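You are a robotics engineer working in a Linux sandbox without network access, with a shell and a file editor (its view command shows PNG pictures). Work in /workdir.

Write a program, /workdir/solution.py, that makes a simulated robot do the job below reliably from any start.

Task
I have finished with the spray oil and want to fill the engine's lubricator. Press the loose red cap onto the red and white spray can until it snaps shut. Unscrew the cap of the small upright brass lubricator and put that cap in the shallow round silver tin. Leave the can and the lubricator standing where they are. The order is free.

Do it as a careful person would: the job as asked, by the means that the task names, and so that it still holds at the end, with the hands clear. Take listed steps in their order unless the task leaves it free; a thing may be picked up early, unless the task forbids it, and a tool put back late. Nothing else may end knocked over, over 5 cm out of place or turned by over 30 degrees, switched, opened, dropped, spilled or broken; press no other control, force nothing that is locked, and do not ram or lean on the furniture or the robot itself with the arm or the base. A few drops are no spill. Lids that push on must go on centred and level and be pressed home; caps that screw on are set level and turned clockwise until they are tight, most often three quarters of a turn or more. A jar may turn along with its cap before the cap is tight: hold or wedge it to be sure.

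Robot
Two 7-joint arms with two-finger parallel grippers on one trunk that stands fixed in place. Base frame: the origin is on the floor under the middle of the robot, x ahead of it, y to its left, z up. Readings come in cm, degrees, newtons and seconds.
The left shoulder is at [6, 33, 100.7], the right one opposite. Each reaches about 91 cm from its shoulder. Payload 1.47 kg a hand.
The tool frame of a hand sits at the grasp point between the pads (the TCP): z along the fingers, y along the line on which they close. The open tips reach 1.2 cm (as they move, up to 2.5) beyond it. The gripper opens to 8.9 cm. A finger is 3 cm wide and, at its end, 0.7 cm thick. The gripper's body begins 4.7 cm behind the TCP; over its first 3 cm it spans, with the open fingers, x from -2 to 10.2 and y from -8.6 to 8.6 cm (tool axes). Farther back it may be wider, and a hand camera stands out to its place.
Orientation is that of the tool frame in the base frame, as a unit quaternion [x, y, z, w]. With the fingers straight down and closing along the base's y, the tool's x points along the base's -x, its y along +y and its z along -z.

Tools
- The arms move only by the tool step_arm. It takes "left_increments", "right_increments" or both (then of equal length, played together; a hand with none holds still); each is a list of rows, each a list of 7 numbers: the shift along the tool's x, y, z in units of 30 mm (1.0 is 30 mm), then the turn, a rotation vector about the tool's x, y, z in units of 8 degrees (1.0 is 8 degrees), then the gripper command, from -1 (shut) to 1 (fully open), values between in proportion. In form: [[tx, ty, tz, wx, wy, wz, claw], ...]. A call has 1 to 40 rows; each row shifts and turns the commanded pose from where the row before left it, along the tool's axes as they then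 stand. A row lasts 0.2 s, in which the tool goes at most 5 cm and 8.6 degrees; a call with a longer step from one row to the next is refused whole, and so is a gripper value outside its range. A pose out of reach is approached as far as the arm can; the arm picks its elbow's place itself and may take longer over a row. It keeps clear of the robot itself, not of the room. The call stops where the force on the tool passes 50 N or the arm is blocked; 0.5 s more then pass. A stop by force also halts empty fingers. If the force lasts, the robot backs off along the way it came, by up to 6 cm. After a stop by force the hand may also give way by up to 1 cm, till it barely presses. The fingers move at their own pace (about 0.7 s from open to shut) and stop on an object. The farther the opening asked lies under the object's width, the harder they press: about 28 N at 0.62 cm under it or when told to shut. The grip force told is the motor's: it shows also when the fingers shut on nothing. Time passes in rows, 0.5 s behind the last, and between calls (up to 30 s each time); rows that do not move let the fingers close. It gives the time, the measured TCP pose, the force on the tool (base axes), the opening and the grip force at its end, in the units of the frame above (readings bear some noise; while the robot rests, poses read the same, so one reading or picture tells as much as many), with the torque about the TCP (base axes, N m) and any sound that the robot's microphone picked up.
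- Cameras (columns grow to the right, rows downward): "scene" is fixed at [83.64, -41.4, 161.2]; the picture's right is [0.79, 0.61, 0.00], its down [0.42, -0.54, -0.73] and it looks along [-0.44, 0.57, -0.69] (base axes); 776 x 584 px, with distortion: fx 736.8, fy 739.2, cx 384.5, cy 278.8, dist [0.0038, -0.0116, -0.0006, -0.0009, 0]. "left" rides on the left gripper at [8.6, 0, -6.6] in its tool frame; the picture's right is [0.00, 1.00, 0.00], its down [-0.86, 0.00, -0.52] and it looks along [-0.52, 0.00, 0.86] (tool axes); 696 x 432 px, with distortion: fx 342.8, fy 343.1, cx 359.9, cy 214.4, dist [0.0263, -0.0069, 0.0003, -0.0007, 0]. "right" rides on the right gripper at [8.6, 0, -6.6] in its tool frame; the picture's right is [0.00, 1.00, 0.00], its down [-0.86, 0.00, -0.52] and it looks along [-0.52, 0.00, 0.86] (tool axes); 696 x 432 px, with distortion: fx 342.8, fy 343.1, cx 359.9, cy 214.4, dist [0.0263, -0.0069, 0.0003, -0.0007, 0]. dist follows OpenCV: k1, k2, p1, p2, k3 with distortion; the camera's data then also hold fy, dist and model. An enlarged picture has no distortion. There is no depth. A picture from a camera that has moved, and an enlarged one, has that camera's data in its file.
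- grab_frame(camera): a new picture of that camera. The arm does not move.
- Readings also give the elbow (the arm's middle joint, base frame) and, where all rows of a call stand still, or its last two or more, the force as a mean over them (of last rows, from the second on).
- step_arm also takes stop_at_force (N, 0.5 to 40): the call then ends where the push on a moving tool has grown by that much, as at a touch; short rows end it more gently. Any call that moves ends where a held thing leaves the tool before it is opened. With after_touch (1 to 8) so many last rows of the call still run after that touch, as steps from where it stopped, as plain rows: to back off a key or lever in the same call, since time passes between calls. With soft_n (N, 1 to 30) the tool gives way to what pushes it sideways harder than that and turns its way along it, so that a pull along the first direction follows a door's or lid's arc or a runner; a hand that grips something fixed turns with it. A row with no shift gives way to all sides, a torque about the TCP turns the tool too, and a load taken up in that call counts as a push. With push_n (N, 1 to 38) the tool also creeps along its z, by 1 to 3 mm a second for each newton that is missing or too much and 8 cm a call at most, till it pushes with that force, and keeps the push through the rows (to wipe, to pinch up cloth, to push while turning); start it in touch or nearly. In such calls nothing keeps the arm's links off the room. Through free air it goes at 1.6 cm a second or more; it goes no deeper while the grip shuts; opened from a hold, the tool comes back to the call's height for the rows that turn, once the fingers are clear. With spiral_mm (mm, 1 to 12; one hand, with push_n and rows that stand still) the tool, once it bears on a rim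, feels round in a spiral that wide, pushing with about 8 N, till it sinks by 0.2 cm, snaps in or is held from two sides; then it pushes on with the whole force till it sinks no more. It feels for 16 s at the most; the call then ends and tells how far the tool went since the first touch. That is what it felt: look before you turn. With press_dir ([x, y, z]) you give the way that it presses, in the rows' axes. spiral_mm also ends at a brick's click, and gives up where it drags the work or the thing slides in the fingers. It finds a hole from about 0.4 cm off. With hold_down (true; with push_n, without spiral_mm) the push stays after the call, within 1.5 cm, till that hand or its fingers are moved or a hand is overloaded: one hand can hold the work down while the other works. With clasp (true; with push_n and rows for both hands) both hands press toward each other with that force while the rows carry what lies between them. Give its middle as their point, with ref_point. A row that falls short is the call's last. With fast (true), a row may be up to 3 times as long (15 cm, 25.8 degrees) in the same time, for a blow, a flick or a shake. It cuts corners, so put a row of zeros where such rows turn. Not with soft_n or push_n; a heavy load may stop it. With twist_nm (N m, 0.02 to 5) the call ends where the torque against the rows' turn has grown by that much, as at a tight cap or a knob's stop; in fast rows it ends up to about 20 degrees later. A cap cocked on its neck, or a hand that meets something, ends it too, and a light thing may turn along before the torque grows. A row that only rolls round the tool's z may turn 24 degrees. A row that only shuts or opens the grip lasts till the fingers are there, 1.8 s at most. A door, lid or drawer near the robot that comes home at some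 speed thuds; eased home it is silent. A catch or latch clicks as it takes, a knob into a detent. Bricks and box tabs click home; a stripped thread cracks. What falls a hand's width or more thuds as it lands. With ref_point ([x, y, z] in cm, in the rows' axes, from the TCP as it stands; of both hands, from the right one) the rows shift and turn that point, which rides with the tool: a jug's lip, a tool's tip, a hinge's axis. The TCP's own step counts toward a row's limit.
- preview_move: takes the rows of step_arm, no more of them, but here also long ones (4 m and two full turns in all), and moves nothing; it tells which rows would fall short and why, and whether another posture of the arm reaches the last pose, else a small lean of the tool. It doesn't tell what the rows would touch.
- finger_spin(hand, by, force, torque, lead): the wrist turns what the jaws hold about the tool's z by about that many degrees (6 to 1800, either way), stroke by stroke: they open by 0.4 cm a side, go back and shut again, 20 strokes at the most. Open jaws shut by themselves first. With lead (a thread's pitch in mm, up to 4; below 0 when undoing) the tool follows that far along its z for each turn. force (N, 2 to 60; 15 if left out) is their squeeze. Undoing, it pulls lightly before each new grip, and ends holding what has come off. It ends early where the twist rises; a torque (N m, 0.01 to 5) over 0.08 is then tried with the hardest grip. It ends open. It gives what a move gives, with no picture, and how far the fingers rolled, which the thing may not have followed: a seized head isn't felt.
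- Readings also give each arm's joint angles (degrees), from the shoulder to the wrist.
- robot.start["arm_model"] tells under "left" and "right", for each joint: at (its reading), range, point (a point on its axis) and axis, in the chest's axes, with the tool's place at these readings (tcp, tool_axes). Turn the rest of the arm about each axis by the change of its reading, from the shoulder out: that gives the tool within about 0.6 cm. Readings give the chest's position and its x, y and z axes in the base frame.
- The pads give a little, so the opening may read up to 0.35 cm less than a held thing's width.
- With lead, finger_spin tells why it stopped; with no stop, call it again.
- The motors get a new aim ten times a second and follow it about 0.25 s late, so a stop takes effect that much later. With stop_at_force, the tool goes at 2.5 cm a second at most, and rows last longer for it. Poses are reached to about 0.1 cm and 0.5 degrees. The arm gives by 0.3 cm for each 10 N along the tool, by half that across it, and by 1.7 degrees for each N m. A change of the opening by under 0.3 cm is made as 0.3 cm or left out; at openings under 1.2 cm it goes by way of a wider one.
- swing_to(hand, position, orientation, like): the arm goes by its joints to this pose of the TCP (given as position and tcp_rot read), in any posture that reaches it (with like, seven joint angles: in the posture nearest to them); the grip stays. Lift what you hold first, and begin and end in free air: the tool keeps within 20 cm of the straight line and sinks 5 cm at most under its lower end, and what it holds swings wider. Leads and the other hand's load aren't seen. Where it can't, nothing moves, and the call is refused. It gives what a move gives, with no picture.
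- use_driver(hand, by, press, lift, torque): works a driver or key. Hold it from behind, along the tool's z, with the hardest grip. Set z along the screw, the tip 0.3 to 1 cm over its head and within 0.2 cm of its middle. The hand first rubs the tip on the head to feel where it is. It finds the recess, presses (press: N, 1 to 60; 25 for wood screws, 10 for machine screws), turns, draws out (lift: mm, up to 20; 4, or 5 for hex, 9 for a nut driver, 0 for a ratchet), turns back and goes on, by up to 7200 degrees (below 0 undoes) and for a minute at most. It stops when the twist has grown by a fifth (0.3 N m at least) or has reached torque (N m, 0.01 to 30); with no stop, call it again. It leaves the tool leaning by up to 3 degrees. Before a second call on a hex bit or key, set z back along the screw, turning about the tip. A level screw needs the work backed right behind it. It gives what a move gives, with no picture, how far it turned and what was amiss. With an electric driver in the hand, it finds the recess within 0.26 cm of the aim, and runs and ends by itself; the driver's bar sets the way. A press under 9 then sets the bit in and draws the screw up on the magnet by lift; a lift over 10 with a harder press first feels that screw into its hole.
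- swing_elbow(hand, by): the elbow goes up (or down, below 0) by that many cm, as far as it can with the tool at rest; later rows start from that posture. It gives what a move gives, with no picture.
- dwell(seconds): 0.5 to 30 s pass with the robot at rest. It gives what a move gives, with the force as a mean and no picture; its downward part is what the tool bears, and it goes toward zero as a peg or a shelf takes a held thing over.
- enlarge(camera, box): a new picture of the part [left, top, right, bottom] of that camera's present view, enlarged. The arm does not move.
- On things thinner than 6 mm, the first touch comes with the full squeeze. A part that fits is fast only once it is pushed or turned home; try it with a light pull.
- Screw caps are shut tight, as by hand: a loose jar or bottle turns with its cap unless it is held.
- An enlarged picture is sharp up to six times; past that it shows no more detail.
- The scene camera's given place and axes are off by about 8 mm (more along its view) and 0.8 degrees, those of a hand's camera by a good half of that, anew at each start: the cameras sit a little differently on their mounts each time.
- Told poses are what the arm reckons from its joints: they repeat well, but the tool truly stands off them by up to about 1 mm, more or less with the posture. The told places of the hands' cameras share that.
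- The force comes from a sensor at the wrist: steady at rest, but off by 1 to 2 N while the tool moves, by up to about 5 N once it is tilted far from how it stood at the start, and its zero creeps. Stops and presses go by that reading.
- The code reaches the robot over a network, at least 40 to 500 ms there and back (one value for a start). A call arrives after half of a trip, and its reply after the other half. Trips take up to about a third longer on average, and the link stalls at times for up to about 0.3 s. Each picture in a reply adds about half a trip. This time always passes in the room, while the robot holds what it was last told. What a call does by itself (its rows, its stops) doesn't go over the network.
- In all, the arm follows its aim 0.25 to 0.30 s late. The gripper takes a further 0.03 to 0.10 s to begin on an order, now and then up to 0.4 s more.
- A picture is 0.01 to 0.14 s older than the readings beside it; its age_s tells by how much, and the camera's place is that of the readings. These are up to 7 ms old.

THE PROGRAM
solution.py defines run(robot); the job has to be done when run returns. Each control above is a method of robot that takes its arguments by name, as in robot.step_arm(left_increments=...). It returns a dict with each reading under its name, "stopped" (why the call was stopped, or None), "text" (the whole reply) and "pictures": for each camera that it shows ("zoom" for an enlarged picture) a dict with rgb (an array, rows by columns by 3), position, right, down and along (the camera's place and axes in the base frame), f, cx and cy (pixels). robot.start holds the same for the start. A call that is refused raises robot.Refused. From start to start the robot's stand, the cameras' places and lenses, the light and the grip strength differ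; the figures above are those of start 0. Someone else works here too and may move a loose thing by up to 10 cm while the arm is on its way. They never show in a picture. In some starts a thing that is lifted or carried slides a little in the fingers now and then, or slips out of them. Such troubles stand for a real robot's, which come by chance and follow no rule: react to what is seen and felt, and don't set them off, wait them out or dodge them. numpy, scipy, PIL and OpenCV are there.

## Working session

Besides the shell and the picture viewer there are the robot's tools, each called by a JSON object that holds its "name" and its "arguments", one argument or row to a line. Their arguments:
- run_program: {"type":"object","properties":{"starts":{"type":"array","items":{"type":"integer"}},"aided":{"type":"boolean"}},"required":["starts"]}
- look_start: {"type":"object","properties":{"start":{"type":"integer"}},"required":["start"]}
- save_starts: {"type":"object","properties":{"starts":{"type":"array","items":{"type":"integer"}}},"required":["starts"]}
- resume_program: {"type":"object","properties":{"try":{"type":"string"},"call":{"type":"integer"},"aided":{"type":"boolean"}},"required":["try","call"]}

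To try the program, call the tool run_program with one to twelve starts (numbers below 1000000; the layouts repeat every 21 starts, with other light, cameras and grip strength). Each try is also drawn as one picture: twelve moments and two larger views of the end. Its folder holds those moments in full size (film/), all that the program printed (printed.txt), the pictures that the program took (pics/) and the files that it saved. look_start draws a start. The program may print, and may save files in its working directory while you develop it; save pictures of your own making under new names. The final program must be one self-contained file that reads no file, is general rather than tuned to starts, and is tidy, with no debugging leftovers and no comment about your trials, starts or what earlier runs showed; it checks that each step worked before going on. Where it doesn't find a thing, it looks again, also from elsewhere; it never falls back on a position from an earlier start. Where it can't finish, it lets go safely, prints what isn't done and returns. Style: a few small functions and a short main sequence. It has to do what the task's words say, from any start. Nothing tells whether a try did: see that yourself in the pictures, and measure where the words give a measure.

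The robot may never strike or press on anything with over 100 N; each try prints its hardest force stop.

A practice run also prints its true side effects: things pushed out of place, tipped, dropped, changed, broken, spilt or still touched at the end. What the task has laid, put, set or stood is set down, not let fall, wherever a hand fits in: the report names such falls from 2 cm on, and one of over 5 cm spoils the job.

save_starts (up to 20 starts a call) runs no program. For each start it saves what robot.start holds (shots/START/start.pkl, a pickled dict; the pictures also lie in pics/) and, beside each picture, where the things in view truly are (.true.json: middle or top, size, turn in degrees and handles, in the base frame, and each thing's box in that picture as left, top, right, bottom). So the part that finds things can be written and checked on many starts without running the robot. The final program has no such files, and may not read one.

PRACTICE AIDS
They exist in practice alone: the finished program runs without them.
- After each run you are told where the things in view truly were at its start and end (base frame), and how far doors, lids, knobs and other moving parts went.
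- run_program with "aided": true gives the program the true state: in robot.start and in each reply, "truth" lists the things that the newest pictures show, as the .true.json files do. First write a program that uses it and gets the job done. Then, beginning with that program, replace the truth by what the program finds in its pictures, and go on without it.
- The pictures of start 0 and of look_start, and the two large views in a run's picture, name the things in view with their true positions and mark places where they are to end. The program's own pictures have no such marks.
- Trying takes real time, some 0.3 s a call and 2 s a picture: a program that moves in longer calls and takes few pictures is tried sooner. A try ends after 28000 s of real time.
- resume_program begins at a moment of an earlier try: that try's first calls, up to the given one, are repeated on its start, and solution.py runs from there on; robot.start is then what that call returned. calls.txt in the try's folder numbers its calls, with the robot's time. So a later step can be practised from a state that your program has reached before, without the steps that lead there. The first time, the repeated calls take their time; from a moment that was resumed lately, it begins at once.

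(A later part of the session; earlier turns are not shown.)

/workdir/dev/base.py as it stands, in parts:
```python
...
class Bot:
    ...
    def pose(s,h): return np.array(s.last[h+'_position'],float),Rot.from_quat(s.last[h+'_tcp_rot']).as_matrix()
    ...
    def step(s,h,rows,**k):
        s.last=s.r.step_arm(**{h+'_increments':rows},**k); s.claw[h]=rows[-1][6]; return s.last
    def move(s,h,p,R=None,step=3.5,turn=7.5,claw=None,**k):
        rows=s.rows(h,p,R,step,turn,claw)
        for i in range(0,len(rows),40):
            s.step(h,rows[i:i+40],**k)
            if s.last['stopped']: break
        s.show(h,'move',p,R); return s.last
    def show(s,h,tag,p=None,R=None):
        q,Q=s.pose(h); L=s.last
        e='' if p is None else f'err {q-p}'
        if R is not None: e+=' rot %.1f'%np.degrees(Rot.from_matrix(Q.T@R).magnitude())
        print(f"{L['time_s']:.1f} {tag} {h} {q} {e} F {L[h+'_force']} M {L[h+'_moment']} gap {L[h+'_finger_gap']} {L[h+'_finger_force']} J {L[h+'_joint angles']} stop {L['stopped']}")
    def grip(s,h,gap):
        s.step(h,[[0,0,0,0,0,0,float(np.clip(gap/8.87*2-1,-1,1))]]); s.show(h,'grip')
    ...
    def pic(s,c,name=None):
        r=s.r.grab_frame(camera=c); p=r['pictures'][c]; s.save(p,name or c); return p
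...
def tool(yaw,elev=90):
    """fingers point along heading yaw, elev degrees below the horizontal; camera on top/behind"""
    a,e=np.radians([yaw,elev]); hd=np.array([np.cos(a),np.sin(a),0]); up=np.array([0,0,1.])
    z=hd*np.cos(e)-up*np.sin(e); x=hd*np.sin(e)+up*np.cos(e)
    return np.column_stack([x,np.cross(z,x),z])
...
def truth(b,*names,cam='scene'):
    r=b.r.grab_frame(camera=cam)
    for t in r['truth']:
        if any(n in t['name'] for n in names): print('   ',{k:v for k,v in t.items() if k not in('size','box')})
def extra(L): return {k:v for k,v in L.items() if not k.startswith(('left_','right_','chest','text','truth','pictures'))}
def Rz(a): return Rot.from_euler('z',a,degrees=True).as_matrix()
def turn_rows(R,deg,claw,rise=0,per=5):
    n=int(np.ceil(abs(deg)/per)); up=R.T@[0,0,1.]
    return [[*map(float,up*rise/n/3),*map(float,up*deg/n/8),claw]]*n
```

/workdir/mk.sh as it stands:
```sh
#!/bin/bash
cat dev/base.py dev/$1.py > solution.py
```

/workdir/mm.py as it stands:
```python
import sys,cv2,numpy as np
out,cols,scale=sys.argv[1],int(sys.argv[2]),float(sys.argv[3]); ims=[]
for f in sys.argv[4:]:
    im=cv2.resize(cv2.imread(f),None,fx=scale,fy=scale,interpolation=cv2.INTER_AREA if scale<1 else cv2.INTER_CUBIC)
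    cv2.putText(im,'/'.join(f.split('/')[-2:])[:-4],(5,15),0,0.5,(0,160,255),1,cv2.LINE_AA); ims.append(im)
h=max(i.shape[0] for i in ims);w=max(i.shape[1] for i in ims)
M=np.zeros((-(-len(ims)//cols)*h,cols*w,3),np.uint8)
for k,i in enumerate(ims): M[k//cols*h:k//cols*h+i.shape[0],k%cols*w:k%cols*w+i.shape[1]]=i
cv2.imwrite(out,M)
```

View /workdir/m.png

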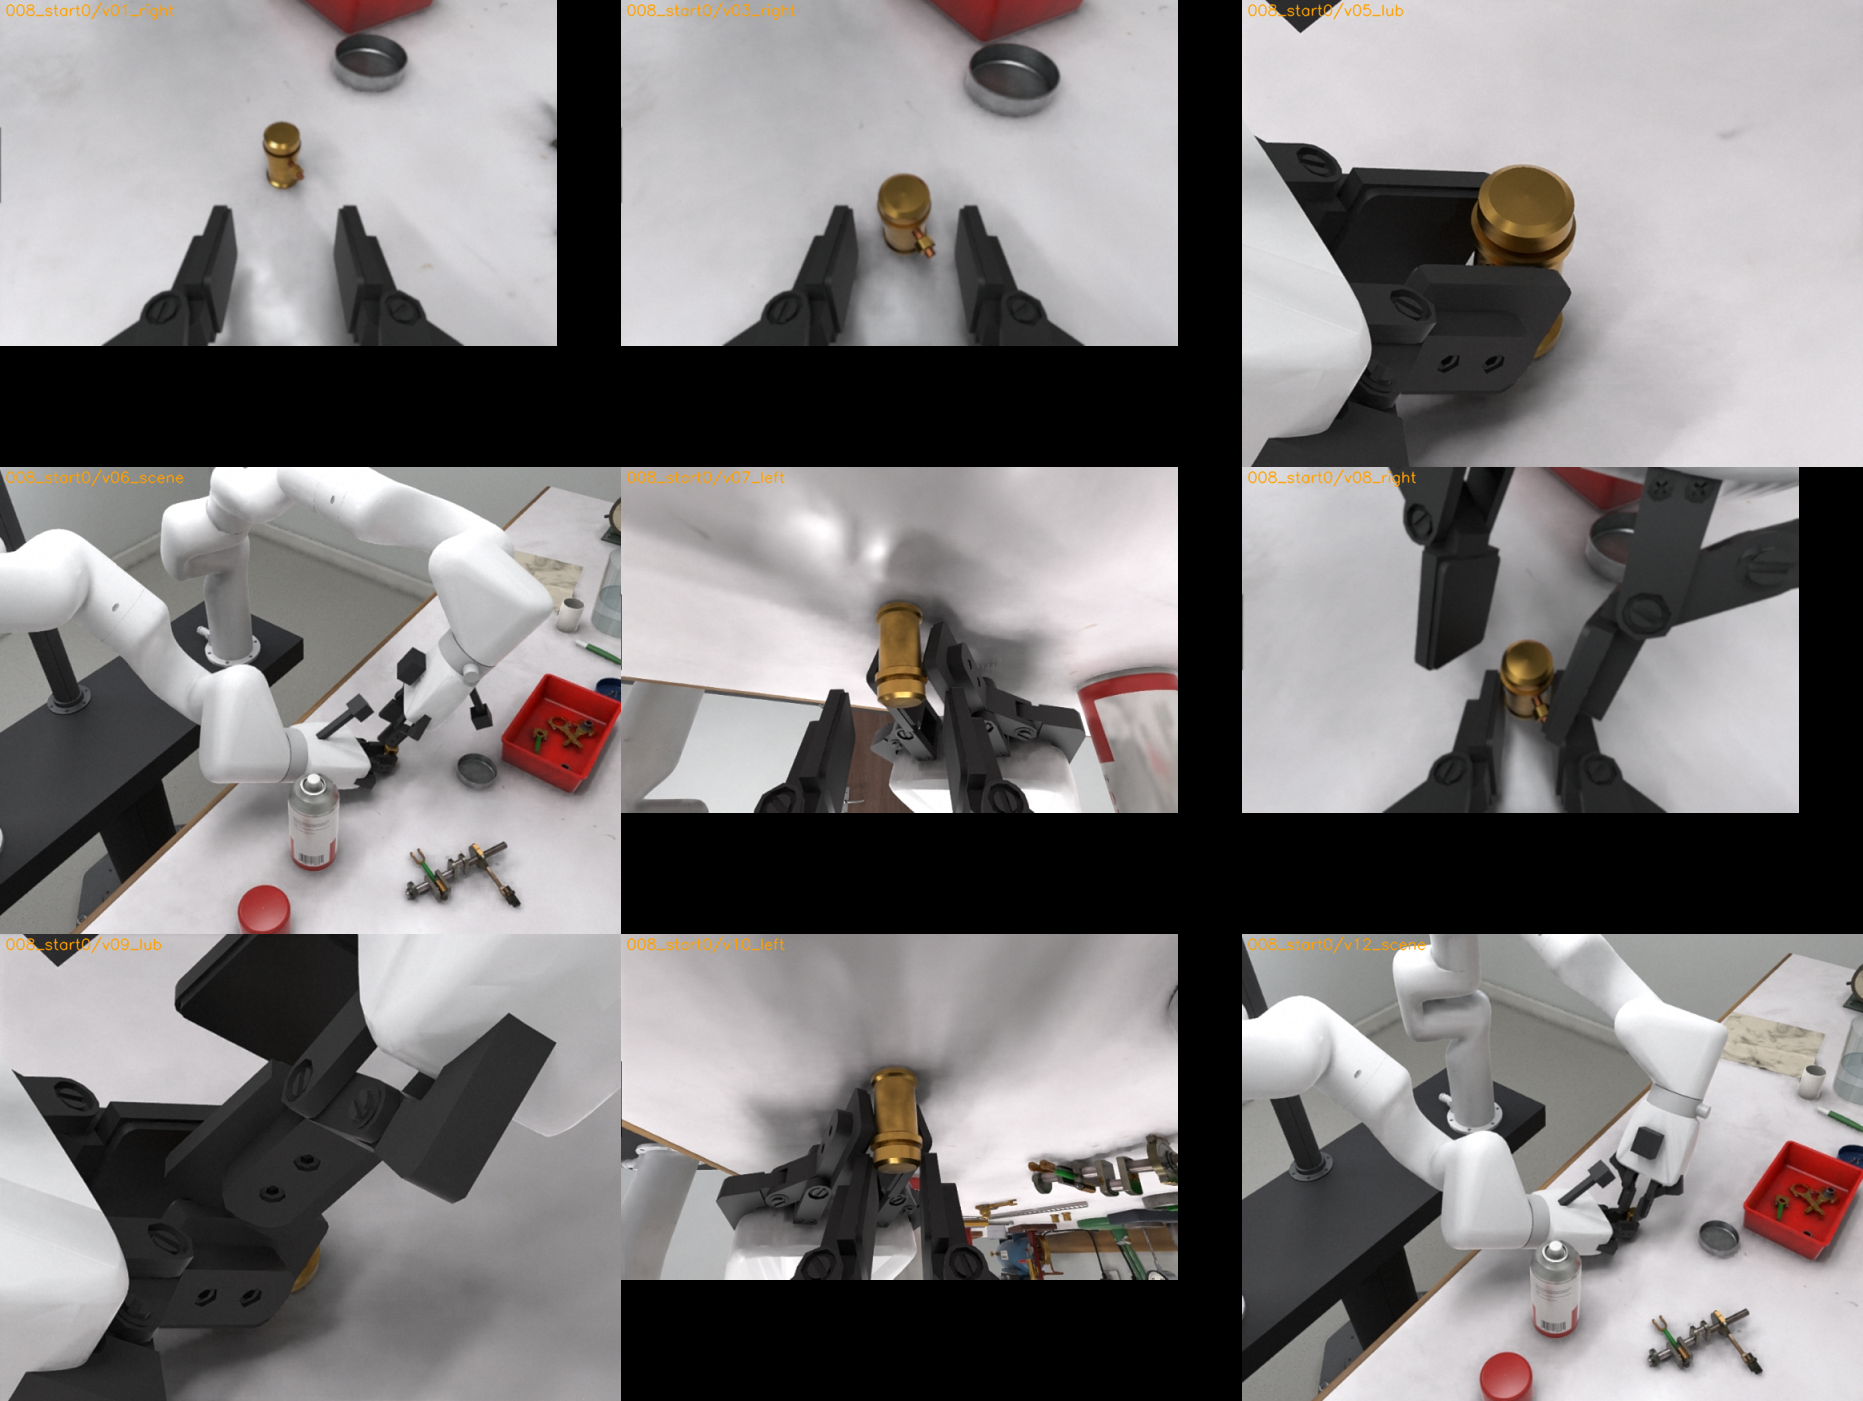

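```bash
cd /workdir; tail -3 runs/008_start0/calls.txt; cat > dev/e6.py <<'E'
def run(robot):
    b=Bot(robot); b.claw={'left':-1,'right':-1}
    A=np.array([57.5,15.05,88.]); H=60; hd=np.array([np.cos(np.radians(H)),np.sin(np.radians(H)),0]); UP=np.array([0,0,1.])
    C=np.array([1.55,0,2.5])
    for k in range(14):
        p,R=b.pose('left')
        b.move('left',p+UP*0.6,step=0.1,stop_at_force=4); print(extra(b.last))
        truth(b,'lubri',cam='right')
        if not b.last['stopped']: break
        b.move('left',p)
        b.grip('left',3.3)
        RU=tool(H-35,120); PU=A+UP*(3.5+0.02*k)+Rz(-35)@hd*0.2-RU@C
        b.move('left',p+UP*1.2); b.move('left',PU+UP*1.2,RU); b.move('left',PU,RU); b.grip('left',0)
        p,R=b.pose('left')
        b.step('left',turn_rows(R,70,-1,0.02),ref_point=list(map(float,R.T@(A+UP*3.8-p))))
        b.show('left','turn'); print(extra(b.last))
        truth(b,'lubri',cam='right')
    b.pic('left');b.pic('right')
    p,R=b.pose('left')
    b.move('left',p+UP*2,step=0.2,stop_at_force=4)
    b.pic('left');b.pic('right');truth(b,'lubri',cam='right')
E
./mk.sh e6
```

```text
36 43.2 s grab_frame
37 43.3 s grab_frame
38 43.4 s grab_frame
```

{"name": "resume_program", "arguments": {
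  "try": "runs/008_start0",
  "call": 34,
  "aided": true
}}

```text
start 0: the program ran to its end; ended at 59 s after 18 calls; force stops 0; side effects: brass oiler is still touched; brass oiler/cap is still touched; picture: runs/009_start0/film.png
truly, at the start (base frame, cm): penetrating oil can middle [57.5, -5.0, 96.1], turned -90.0 degrees; brass lubricator middle [57.5, 14.4, 89.7], turned -90.0 degrees; lid middle [59.0, -17.0, 90.3], turned -90.0 degrees; lubricator cap middle [57.5, 15.0, 91.8], turned -90.0 degrees
truly, at the end (base frame, cm): penetrating oil can middle [57.5, -5.0, 96.1], turned -90.0 degrees; brass lubricator middle [57.3, 14.8, 90.5], turned -98.0 degrees; lubricator cap middle [57.5, 15.3, 92.6], turned 36.0 degrees; nut tin middle [69.5, 21.0, 88.8], turned -90.0 degrees; connecting rod middle [71.5, 1.5, 89.0], turned -119.0 degrees; strap cap middle [76.0, 7.0, 89.7], turned -119.0 degrees; crankshaft middle [75.0, 3.5, 89.9], turned -119.0 degrees; big end nut middle [73.5, 0.3, 90.0], turned -119.0 degrees; big end cap middle [74.4, -0.1, 89.3], turned -119.0 degrees; eccentric rod middle [78.9, 5.4, 89.7], turned -119.0 degrees; second connecting rod middle [75.3, 31.1, 89.0], turned -76.0 degrees; second big end cap middle [74.5, 34.3, 88.8], turned -76.0 degrees; odd bearing cap middle [82.0, 4.9, 88.5], turned -122.0 degrees; bare eccentric middle [80.5, 29.0, 89.0], turned -40.0 degrees; red parts tray middle [77.0, 35.0, 90.5], turned -90.0 degrees; lid middle [59.0, -17.0, 90.3], turned -90.0 degrees
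7.53 15.18 94.64] err [-0.02  0.07  0.1 ] F [0.7, -0.1, 0.3] M [-0.03, 0.09, -0.02] gap 2.01 27.9 J [42.4, 15.4, -37.5, 108.6, 45.0, 63.9, 73.7] stop None
46.8 grip left [57.57 15.11 94.62]  F [0.2, 0.4, 0.0] M [-0.05, 0.04, -0.01] gap 3.26 0.1 J [42.3, 15.6, -37.5, 108.4, 45.1, 64.0, 73.7] stop None
47.6 move left [57.53 15.12 95.67] err [-0.02  0.01 -0.07] F [0.3, 0.4, -0.1] M [-0.05, 0.05, -0.02] gap 3.26 0.0 J [42.5, 14.7, -37.6, 107.8, 44.1, 64.8, 74.9] stop None
50.0 move left [57.64 15.07 95.72] err [ 0.04 -0.03  0.08] rot 0.2 F [0.0, 0.1, 0.2] M [0.0, 0.0, 0.0] gap 3.26 0.0 J [26.3, 40.1, -25.4, 64.8, 30.2, 105.0, 28.5] stop None
50.9 move left [57.58 15.13 94.49] err [-0.02  0.03  0.05] rot 0.4 F [0.7, 0.8, 1.6] M [-0.04, -0.01, 0.04] gap 3.26 0.1 J [26.4, 39.9, -25.2, 67.3, 30.5, 102.9, 27.5] stop None
51.9 grip left [57.6  15.18 94.51]  F [0.5, 1.5, 3.2] M [-0.03, 0.0, 0.03] gap 2.01 28.1 J [26.4, 39.8, -25.2, 67.3, 30.5, 102.9, 27.4] stop None
55.5 turn left [57.46 15.27 94.55]  F [1.0, 2.7, 3.7] M [-0.01, 0.12, 0.0] gap 2.01 28.3 J [42.8, 12.6, -36.3, 112.3, 44.3, 58.3, 78.6] stop None
{'stopped': None, 'time_s': 55.5, "left joints allow a turn about the tool's z of": [250.0, -100.0]}
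    {'name': 'brass lubricator', 'centre': [57.3, 14.7, 89.8], 'yaw': -98.0, 'tilt': 3, 'foot_top_z': [88.0, 91.6]}
    {'name': 'lubricator cap', 'centre': [57.5, 15.2, 91.9], 'yaw': 35.0, 'tilt': 3, 'foot_top_z': [91.3, 92.5]}
57.4 move left [57.41 15.33 94.89] err [-0.05  0.06 -0.26] F [3.2, 3.1, -0.5] M [0.08, -0.01, 0.0] gap 2.01 28.1 J [43.0, 12.1, -36.4, 112.3, 43.6, 58.3, 79.3] stop None
{'stopped': None, 'time_s': 57.4, "left joints allow a turn about the tool's z of": [250.0, -100.0]}
    {'name': 'brass lubricator', 'centre': [57.3, 14.8, 90.2], 'yaw': -98.0, 'tilt': 3, 'foot_top_z': [88.4, 91.9]}
    {'name': 'lubricator cap', 'centre': [57.4, 15.3, 92.3], 'yaw': 35.0, 'tilt': 3, 'foot_top_z': [91.7, 92.9]}
59.1 move left [57.44 15.35 95.29] err [ 0.03  0.02 -1.6 ] F [1.2, 2.6, 1.9] M [0.05, 0.0, -0.02] gap 2.01 28.0 J [43.1, 11.7, -36.4, 112.1, 42.9, 58.4, 80.1] stop stopped in row 4 (left hand): the force on the tool changed by as much as was asked; the commanded pose now lies on the row's line, as far along as the tool got
    {'name': 'brass lubricator', 'centre': [57.3, 14.8, 90.5], 'yaw': -98.0, 'tilt': 3, 'foot_top_z': [88.8, 92.3]}
    {'name': 'lubricator cap', 'centre': [57.5, 15.3, 92.6], 'yaw': 36.0, 'tilt': 3, 'foot_top_z': [92.0, 93.2]}
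```

```bash
cd /workdir; cat > dev/e6.py <<'E'
def run(robot):
    b=Bot(robot); b.claw={'left':-1,'right':-1}
    A=np.array([57.5,15.05,88.]); H=60; hd=np.array([np.cos(np.radians(H)),np.sin(np.radians(H)),0]); UP=np.array([0,0,1.])
    C=np.array([1.55,0,2.5])
    for k in range(16):
        p,R=b.pose('left')
        b.grip('left',3.3)
        RU=tool(H-30,120); PU=A+UP*(3.5+0.02*k)+Rz(-30)@hd*0.2-RU@C
        b.move('left',p+UP*1.2); b.move('left',PU+UP*1.2,RU); b.move('left',PU,RU); b.grip('left',0)
        p,R=b.pose('left')
        b.step('left',turn_rows(R,65,-1,0.02),ref_point=list(map(float,R.T@(A+UP*3.8-p))))
        b.show('left','TURN'); b.show('right','TURN'); print('HEARD',b.last.get('heard'))
        truth(b,'lubri',cam='right')
        if k%3==2:
            b.step('left',[[*map(float,R.T@UP*0.1/3),0,0,0,-1]]*3+[[0]*6+[-1]]*2); b.show('left','PULL'); b.show('right','PULL');truth(b,'lubri',cam='right')
            b.step('left',[[*map(float,R.T@UP*-0.1/3),0,0,0,-1]]*3+[[0]*6+[-1]]*2); b.show('left','BACK'); b.show('right','BACK')
            b.pic('left')
    b.pic('left');b.pic('right')
    p,R=b.pose('left')
    b.move('left',p+UP*2,step=0.2,stop_at_force=4)
    b.pic('left');b.pic('right');truth(b,'lubri',cam='right')
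E
./mk.sh e6
```

```text
(no output)
```

{"name": "resume_program", "arguments": {
  "try": "runs/008_start0",
  "call": 34,
  "aided": true
}}

```text
start 0: the program ran to its end; ended at 223 s after 138 calls; force stops 0; side effects: brass oiler is still touched; picture: runs/010_start0/film.png
truly, at the start (base frame, cm): penetrating oil can middle [57.5, -5.0, 96.1], turned -90.0 degrees; brass lubricator middle [57.5, 14.4, 89.7], turned -90.0 degrees; lid middle [59.0, -17.0, 90.3], turned -90.0 degrees; lubricator cap middle [57.5, 15.0, 91.8], turned -90.0 degrees
truly, at the end (base frame, cm): penetrating oil can middle [57.5, -5.0, 96.1], turned -90.0 degrees; brass lubricator middle [57.2, 15.2, 90.0], turned -103.0 degrees; lubricator cap middle [57.5, 16.1, 92.1], turned 53.0 degrees; nut tin middle [69.5, 21.0, 88.8], turned -90.0 degrees; connecting rod middle [71.5, 1.5, 89.0], turned -119.0 degrees; strap cap middle [76.0, 7.0, 89.7], turned -119.0 degrees; crankshaft middle [75.0, 3.5, 89.9], turned -119.0 degrees; big end nut middle [73.5, 0.3, 90.0], turned -119.0 degrees; big end cap middle [74.4, -0.1, 89.3], turned -119.0 degrees; eccentric rod middle [78.9, 5.4, 89.7], turned -119.0 degrees; second connecting rod middle [75.3, 31.1, 89.0], turned -76.0 degrees; second big end cap middle [74.5, 34.3, 88.8], turned -76.0 degrees; odd bearing cap middle [82.0, 4.9, 88.5], turned -122.0 degrees; bare eccentric middle [80.5, 29.0, 89.0], turned -40.0 degrees; red parts tray middle [77.0, 35.0, 90.5], turned -90.0 degrees; lid middle [59.0, -17.0, 90.3], turned -90.0 degrees
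e
    {'name': 'brass lubricator', 'centre': [57.4, 15.0, 89.9], 'yaw': -103.0, 'tilt': 8, 'foot_top_z': [88.0, 91.9]}
    {'name': 'lubricator cap', 'centre': [57.6, 15.8, 92.1], 'yaw': 54.0, 'tilt': 8, 'foot_top_z': [91.4, 92.8]}
209.5 BACK left [57.53 14.6  95.06]  F [0.9, -0.5, 0.9] M [-0.04, 0.09, -0.03] gap 0.0 22.5 J [46.7, 14.3, -40.8, 110.2, 45.9, 61.4, 77.6] stop None
209.5 BACK right [56.09 13.39 90.75]  F [-0.1, 0.6, -0.2] M [-0.02, -0.05, -0.06] gap 1.9 27.9 J [64.8, 28.9, -27.3, 108.6, 131.9, 31.8, -133.3] stop None
210.8 grip left [57.54 14.6  95.05]  F [0.6, 0.2, 0.0] M [-0.01, 0.08, -0.02] gap 3.26 0.1 J [46.7, 14.3, -40.8, 110.2, 45.9, 61.4, 77.6] stop None
211.6 move left [57.46 14.57 96.22] err [-0.07 -0.03 -0.04] F [0.6, 0.0, 0.1] M [0.01, 0.08, -0.04] gap 3.26 0.1 J [46.9, 13.2, -41.0, 109.6, 44.6, 62.3, 79.0] stop None
214.2 move left [57.63 15.14 95.91] err [ 0.04  0.04 -0.03] rot 0.3 F [0.5, 0.2, 0.3] M [0.0, 0.05, 0.01] gap 3.26 0.1 J [28.0, 38.8, -28.6, 67.7, 33.1, 103.6, 31.4] stop None
215.0 move left [57.55 15.08 94.79] err [-0.04 -0.02  0.05] rot 0.3 F [0.3, 0.3, 0.5] M [-0.01, 0.02, 0.02] gap 3.26 0.0 J [28.5, 38.4, -28.5, 70.2, 33.2, 101.4, 30.5] stop None
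216.0 grip left [57.56 15.28 94.78]  F [-1.0, 2.9, 1.2] M [0.08, 0.02, -0.01] gap 1.97 27.7 J [28.5, 38.4, -28.6, 70.3, 33.0, 101.5, 30.5] stop None
219.9 TURN left [57.32 14.8  94.91]  F [1.0, -0.7, 0.5] M [-0.03, 0.08, -0.04] gap 0.0 22.7 J [46.0, 13.1, -39.6, 111.7, 45.3, 59.7, 78.3] stop stopped in row 13 (left hand): the held thing left the tool; the commanded pose is now the measured one
219.9 TURN right [56.   13.62 90.77]  F [-0.2, 0.7, 0.4] M [-0.06, -0.02, -0.04] gap 1.87 27.5 J [64.9, 29.0, -27.1, 108.4, 131.7, 31.8, -133.1] stop stopped in row 13 (left hand): the held thing left the tool; the commanded pose is now the measured one
HEARD None
    {'name': 'brass lubricator', 'centre': [57.2, 15.2, 90.0], 'yaw': -103.0, 'tilt': 11, 'foot_top_z': [87.9, 92.0]}
    {'name': 'lubricator cap', 'centre': [57.5, 16.1, 92.1], 'yaw': 53.0, 'tilt': 11, 'foot_top_z': [91.3, 92.8]}
222.9 move left [57.33 14.82 96.93] err [0.01 0.02 0.02] F [0.5, 0.1, 0.2] M [0.0, 0.07, -0.03] gap 0.0 22.3 J [46.2, 11.5, -39.9, 110.2, 43.1, 61.5, 80.7] stop None
    {'name': 'brass lubricator', 'centre': [57.2, 15.2, 90.0], 'yaw': -103.0, 'tilt': 11, 'foot_top_z': [88.0, 92.0]}
    {'name': 'lubricator cap', 'centre': [57.5, 16.1, 92.1], 'yaw': 53.0, 'tilt': 11, 'foot_top_z': [91.3, 92.8]}
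```

```bash
cd /workdir; grep -v ' move \| grip ' runs/010_start0/printed.txt | sed 's/ J \[.*\] stop/ /; s/.name.: //; s/.foot_top_z.://' | cut -c1-150 | head -90;  python3 mm.py m.png 3 0.8 runs/010_start0/v0[1-7]*.png
```

```text
53.3 TURN left [57.6  15.08 94.48]  F [2.9, -2.5, 1.8] M [-0.06, 0.12, -0.03] gap 2.01 28.5  None
53.3 TURN right [56.19 12.97 90.77]  F [-2.1, 2.1, 0.1] M [-0.11, -0.21, 0.05] gap 2.11 27.7  None
HEARD None
    {'brass lubricator', 'centre': [57.4, 14.6, 89.8], 'yaw': -98.0, 'tilt': 3,  [88.0, 91.5]}
    {'lubricator cap', 'centre': [57.6, 15.2, 91.9], 'yaw': 28.0, 'tilt': 3,  [91.3, 92.4]}
63.8 TURN left [57.61 15.08 94.49]  F [2.4, -2.9, 2.3] M [-0.02, 0.14, -0.02] gap 2.01 27.6  None
63.8 TURN right [56.19 12.96 90.75]  F [-1.9, 2.5, 0.2] M [-0.14, -0.22, 0.04] gap 2.07 28.1  None
HEARD None
    {'brass lubricator', 'centre': [57.4, 14.6, 89.8], 'yaw': -98.0, 'tilt': 2,  [88.0, 91.5]}
    {'lubricator cap', 'centre': [57.6, 15.2, 91.9], 'yaw': 93.0, 'tilt': 2,  [91.3, 92.4]}
74.2 TURN left [57.62 15.16 94.51]  F [2.3, -2.0, 1.6] M [-0.04, 0.15, -0.04] gap 1.97 27.8  None
74.2 TURN right [56.14 13.02 90.72]  F [-2.5, 1.8, 0.5] M [-0.17, -0.16, 0.07] gap 1.9 28.2  None
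HEARD None
    {'brass lubricator', 'centre': [57.5, 14.6, 89.8], 'yaw': -102.0, 'tilt': 3,  [88.0, 91.6]}
    {'lubricator cap', 'centre': [57.6, 15.3, 91.9], 'yaw': 157.0, 'tilt': 3,  [91.3, 92.5]}
75.9 PULL left [57.6  15.19 94.72]  F [2.8, -2.0, -0.4] M [-0.04, 0.11, -0.03] gap 1.97 27.9  None
75.9 PULL right [56.17 13.05 90.91]  F [-2.8, 2.1, 0.3] M [-0.12, -0.15, 0.06] gap 1.9 28.5  None
    {'brass lubricator', 'centre': [57.5, 14.7, 90.0], 'yaw': -102.0, 'tilt': 3,  [88.2, 91.8]}
    {'lubricator cap', 'centre': [57.6, 15.3, 92.1], 'yaw': 157.0, 'tilt': 3,  [91.5, 92.7]}
77.6 BACK left [57.64 15.13 94.57]  F [1.6, -2.0, 1.8] M [-0.08, 0.15, -0.03] gap 1.97 27.2  None
77.6 BACK right [56.19 13.   90.73]  F [-1.8, 2.3, 0.5] M [-0.15, -0.13, 0.01] gap 1.9 27.5  None
87.3 TURN left [57.53 15.04 94.55]  F [3.3, -2.1, 0.8] M [-0.03, 0.2, -0.04] gap 2.01 28.0  None
87.3 TURN right [56.12 13.   90.77]  F [-3.0, 1.9, 0.1] M [-0.09, -0.25, 0.09] gap 1.9 28.1  None
HEARD None
    {'brass lubricator', 'centre': [57.5, 14.6, 89.9], 'yaw': -102.0, 'tilt': 3,  [88.1, 91.7]}
    {'lubricator cap', 'centre': [57.5, 15.3, 92.0], 'yaw': -137.0, 'tilt': 3,  [91.4, 92.6]}
97.2 TURN left [57.5  15.19 94.55]  F [3.5, -1.1, 0.3] M [-0.04, 0.19, -0.03] gap 2.01 27.6  None
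97.2 TURN right [56.11 12.97 90.78]  F [-3.1, 1.3, 0.2] M [-0.08, -0.25, 0.08] gap 1.9 27.9  None
HEARD None
    {'brass lubricator', 'centre': [57.5, 14.6, 89.9], 'yaw': -102.0, 'tilt': 2,  [88.1, 91.6]}
    {'lubricator cap', 'centre': [57.5, 15.2, 92.0], 'yaw': -68.0, 'tilt': 3,  [91.4, 92.6]}
106.9 TURN left [57.56 15.11 94.51]  F [2.5, -2.4, 0.6] M [-0.08, 0.08, -0.01] gap 2.01 27.7  None
106.9 TURN right [56.13 13.03 90.77]  F [-2.6, 2.4, 0.1] M [-0.07, -0.14, 0.07] gap 1.9 27.7  None
HEARD None
    {'brass lubricator', 'centre': [57.5, 14.7, 89.9], 'yaw': -103.0, 'tilt': 1,  [88.1, 91.6]}
    {'lubricator cap', 'centre': [57.5, 15.3, 92.0], 'yaw': -2.0, 'tilt': 2,  [91.5, 92.6]}
108.7 PULL left [57.53 15.19 94.66]  F [3.5, -2.1, -1.4] M [-0.09, 0.05, -0.03] gap 2.01 28.0  None
108.7 PULL right [56.12 13.07 90.91]  F [-3.3, 2.5, 0.5] M [-0.04, -0.14, 0.07] gap 1.9 28.4  None
    {'brass lubricator', 'centre': [57.4, 14.8, 90.0], 'yaw': -103.0, 'tilt': 1,  [88.3, 91.8]}
    {'lubricator cap', 'centre': [57.5, 15.4, 92.2], 'yaw': -2.0, 'tilt': 2,  [91.6, 92.8]}
110.4 BACK left [57.56 15.11 94.52]  F [2.6, -2.2, 0.3] M [-0.12, 0.05, -0.01] gap 2.01 28.0  None
110.4 BACK right [56.14 13.03 90.78]  F [-2.8, 2.4, 0.0] M [-0.05, -0.14, 0.05] gap 1.9 28.0  None
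120.2 TURN left [57.56 15.17 94.59]  F [3.5, -1.3, 0.3] M [-0.11, 0.15, -0.05] gap 2.01 28.0  None
120.2 TURN right [56.12 13.03 90.74]  F [-3.1, 1.4, 0.1] M [-0.04, -0.17, 0.07] gap 1.9 28.7  None
HEARD None
    {'brass lubricator', 'centre': [57.4, 14.7, 89.9], 'yaw': -103.0, 'tilt': 1,  [88.1, 91.6]}
    {'lubricator cap', 'centre': [57.5, 15.3, 92.0], 'yaw': 66.0, 'tilt': 2,  [91.5, 92.6]}
129.8 TURN left [57.57 15.14 94.59]  F [2.8, -1.7, 0.6] M [-0.11, 0.1, -0.02] gap 2.01 28.5  None
129.8 TURN right [56.14 13.   90.73]  F [-2.8, 1.6, 0.0] M [-0.03, -0.14, 0.06] gap 1.9 28.2  None
HEARD None
    {'brass lubricator', 'centre': [57.5, 14.7, 89.8], 'yaw': -103.0, 'tilt': 1,  [88.1, 91.6]}
    {'lubricator cap', 'centre': [57.5, 15.3, 92.0], 'yaw': 135.0, 'tilt': 1,  [91.5, 92.6]}
139.3 TURN left [57.58 15.08 94.56]  F [2.9, -2.0, 0.5] M [-0.08, 0.08, -0.03] gap 1.97 27.9  None
139.3 TURN right [56.11 13.01 90.73]  F [-2.5, 1.9, 0.1] M [-0.05, -0.11, 0.1] gap 1.9 27.9  None
HEARD None
    {'brass lubricator', 'centre': [57.4, 14.7, 89.8], 'yaw': -103.0, 'tilt': 1,  [88.1, 91.6]}
    {'lubricator cap', 'centre': [57.5, 15.3, 92.1], 'yaw': -158.0, 'tilt': 1,  [91.5, 92.6]}
141.0 PULL left [57.62 15.09 94.73]  F [2.9, -1.8, -1.4] M [-0.05, 0.03, -0.04] gap 1.97 27.8  None
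141.0 PULL right [56.19 13.01 90.91]  F [-2.6, 1.6, 0.4] M [-0.01, -0.09, 0.08] gap 1.9 28.3  None
    {'brass lubricator', 'centre': [57.5, 14.7, 90.0], 'yaw': -103.0, 'tilt': 1,  [88.3, 91.8]}
    {'lubricator cap', 'centre': [57.6, 15.3, 92.2], 'yaw': -158.0, 'tilt': 1,  [91.7, 92.8]}
142.8 BACK left [57.63 15.07 94.6 ]  F [2.5, -2.2, 0.4] M [-0.08, 0.09, -0.05] gap 1.97 27.4  None
142.8 BACK right [56.19 12.99 90.76]  F [-2.1, 1.9, 0.0] M [-0.03, -0.09, 0.07] gap 1.9 28.1  None
154.0 TURN left [57.54 15.2  94.6 ]  F [2.3, -1.6, 0.1] M [-0.1, 0.0, -0.01] gap 2.01 27.9  None
154.0 TURN right [56.14 12.98 90.79]  F [-2.3, 1.9, 0.2] M [-0.07, -0.02, 0.04] gap 1.9 27.7  None
HEARD None
    {'brass lubricator', 'centre': [57.5, 14.7, 89.9], 'yaw': -103.0, 'tilt': 1,  [88.1, 91.6]}
    {'lubricator cap', 'centre': [57.5, 15.3, 92.1], 'yaw': -93.0, 'tilt': 1,  [91.6, 92.7]}
163.5 TURN left [57.56 15.14 94.65]  F [2.2, -1.7, -0.2] M [-0.12, 0.01, -0.03] gap 1.97 27.5  None
163.5 TURN right [56.17 13.   90.76]  F [-2.0, 2.1, 0.1] M [-0.07, -0.03, 0.04] gap 1.9 28.1  None
HEARD None
    {'brass lubricator', 'centre': [57.5, 14.7, 89.9], 'yaw': -103.0, 'tilt': 1,  [88.1, 91.6]}
    {'lubricator cap', 'centre': [57.6, 15.3, 92.1], 'yaw': -21.0, 'tilt': 1,  [91.6, 92.7]}
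173.3 TURN left [57.56 15.12 94.7 ]  F [2.8, -1.5, -0.1] M [-0.07, -0.01, -0.02] gap 2.01 28.0  None
173.3 TURN right [56.14 13.01 90.79]  F [-2.6, 1.5, 0.2] M [-0.07, -0.04, 0.05] gap 1.9 28.4  None
HEARD None
    {'brass lubricator', 'centre': [57.5, 14.7, 89.9], 'yaw': -103.0, 'tilt': 2,  [88.2, 91.7]}
    {'lubricator cap', 'centre': [57.5, 15.3, 92.1], 'yaw': 52.0, 'tilt': 1,  [91.6, 92.7]}
175.1 PULL left [57.53 15.18 95.  ]  F [0.2, 0.2, -0.4] M [-0.04, 0.02, -0.01] gap 2.01 28.3  None
175.1 PULL right [56.28 12.85 90.76]  F [-0.1, -0.1, 0.2] M [-0.03, 0.0, -0.02] gap 1.9 27.9  None
    {'brass lubricator', 'centre': [57.6, 14.5, 89.9], 'yaw': -103.0, 'tilt': 2,  [88.1, 91.6]}
    {'lubricator cap', 'centre': [57.5, 15.3, 92.4], 'yaw': 52.0, 'tilt': 1,  [91.9, 93.0]}
176.8 BACK left [57.48 15.14 94.7 ]  F [0.4, -0.1, -0.1] M [0.0, 0.05, -0.01] gap 2.01 27.9  None
176.8 BACK right [56.27 12.86 90.74]  F [0.0, 0.1, 0.1] M [-0.04, 0.0, -0.02] gap 1.9 27.5  None
186.5 TURN left [57.52 15.1  94.63]  F [3.8, -1.1, 0.3] M [-0.06, 0.0, -0.32] gap 2.01 28.1  None
186.5 TURN right [56.1  12.98 90.72]  F [-3.1, 1.1, 0.0] M [-0.03, -0.03, 0.37] gap 1.9 27.7  None
HEARD None
    {'brass lubricator', 'centre': [57.4, 14.7, 89.8], 'yaw': -101.0, 'tilt': 2,  [88.1, 91.6]}
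    {'lubricator cap', 'centre': [57.5, 15.3, 92.1], 'yaw': 57.0, 'tilt': 2,  [91.5, 92.6]}
196.0 TURN left [57.55 15.13 94.64]  F [2.9, -2.2, -0.1] M [-0.05, 0.0, -0.28] gap 2.01 28.5  None
```

```bash
cd /workdir; cat > dev/e7.py <<'E'
def run(robot):
    b=Bot(robot); b.show=lambda *a:None
    T={}
    def look(cam,tag):
        for t in robot.grab_frame(camera=cam)['truth']:
            o=T.get(t['name'])
            if o and t['name']!='lid' and np.linalg.norm(np.array(o['centre'])-t['centre'])>0.4: print('MOVED',tag,b.last['time_s'],o,t)
            if o and t['name']=='lid' and tag[0]!='h' and np.linalg.norm(np.array(o['centre'])-t['centre'])>0.4: print('MOVED',tag,b.last['time_s'],o,t)
            T[t['name']]=t
    for t in robot.start['truth']: T[t['name']]=t
    P=lambda n,z:np.array([*T[n]['centre'][:2],z])
    h='right'; R=tool(150)
    b.move(h,[48,-12,116],R); look(h,'a')
    b.move(h,P('lid',108),R); look(h,'b')
    b.move(h,P('lid',97),R); look(h,'c')
    b.move(h,P('lid',91.5),R,stop_at_force=5); look(h,'d')
    b.grip(h,6.1); print('gap',b.last[h+'_finger_gap'],b.last[h+'_finger_force'])
    def held(tag):
        look(h,tag); print(tag,np.array(T['lid']['centre'])-b.pose(h)[0],T['lid']['tilt'],b.last[h+'_finger_gap'],b.last['stopped'],b.last.get('heard'))
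    b.move(h,P('lid',109),R); held('h1')
    b.move(h,P('penetrating oil can',109),R); held('h2')
    b.move(h,P('penetrating oil can',106),R); held('h3')
    b.move(h,P('penetrating oil can',102),R,step=0.3,stop_at_force=22); held('h4')
    b.grip(h,8.87); b.move(h,P('penetrating oil can',114),R); b.move(h,[45,-20,120],R)
    h='left'; R=tool(270)
    b.move(h,P('lubricator cap',112),R); look(h,'he')
    b.move(h,P('lubricator cap',100),R); look(h,'hf')
    b.move(h,P('lubricator cap',94.1),R,stop_at_force=5); look(h,'hg')
    b.move(h,P('lubricator cap',105),R)
    if 'nut tin' in T: b.move(h,P('nut tin',97),R); look(h,'hh')
    b.move(h,[50,20,115],R)
E
./mk.sh e7
```

```text
(no output)
```

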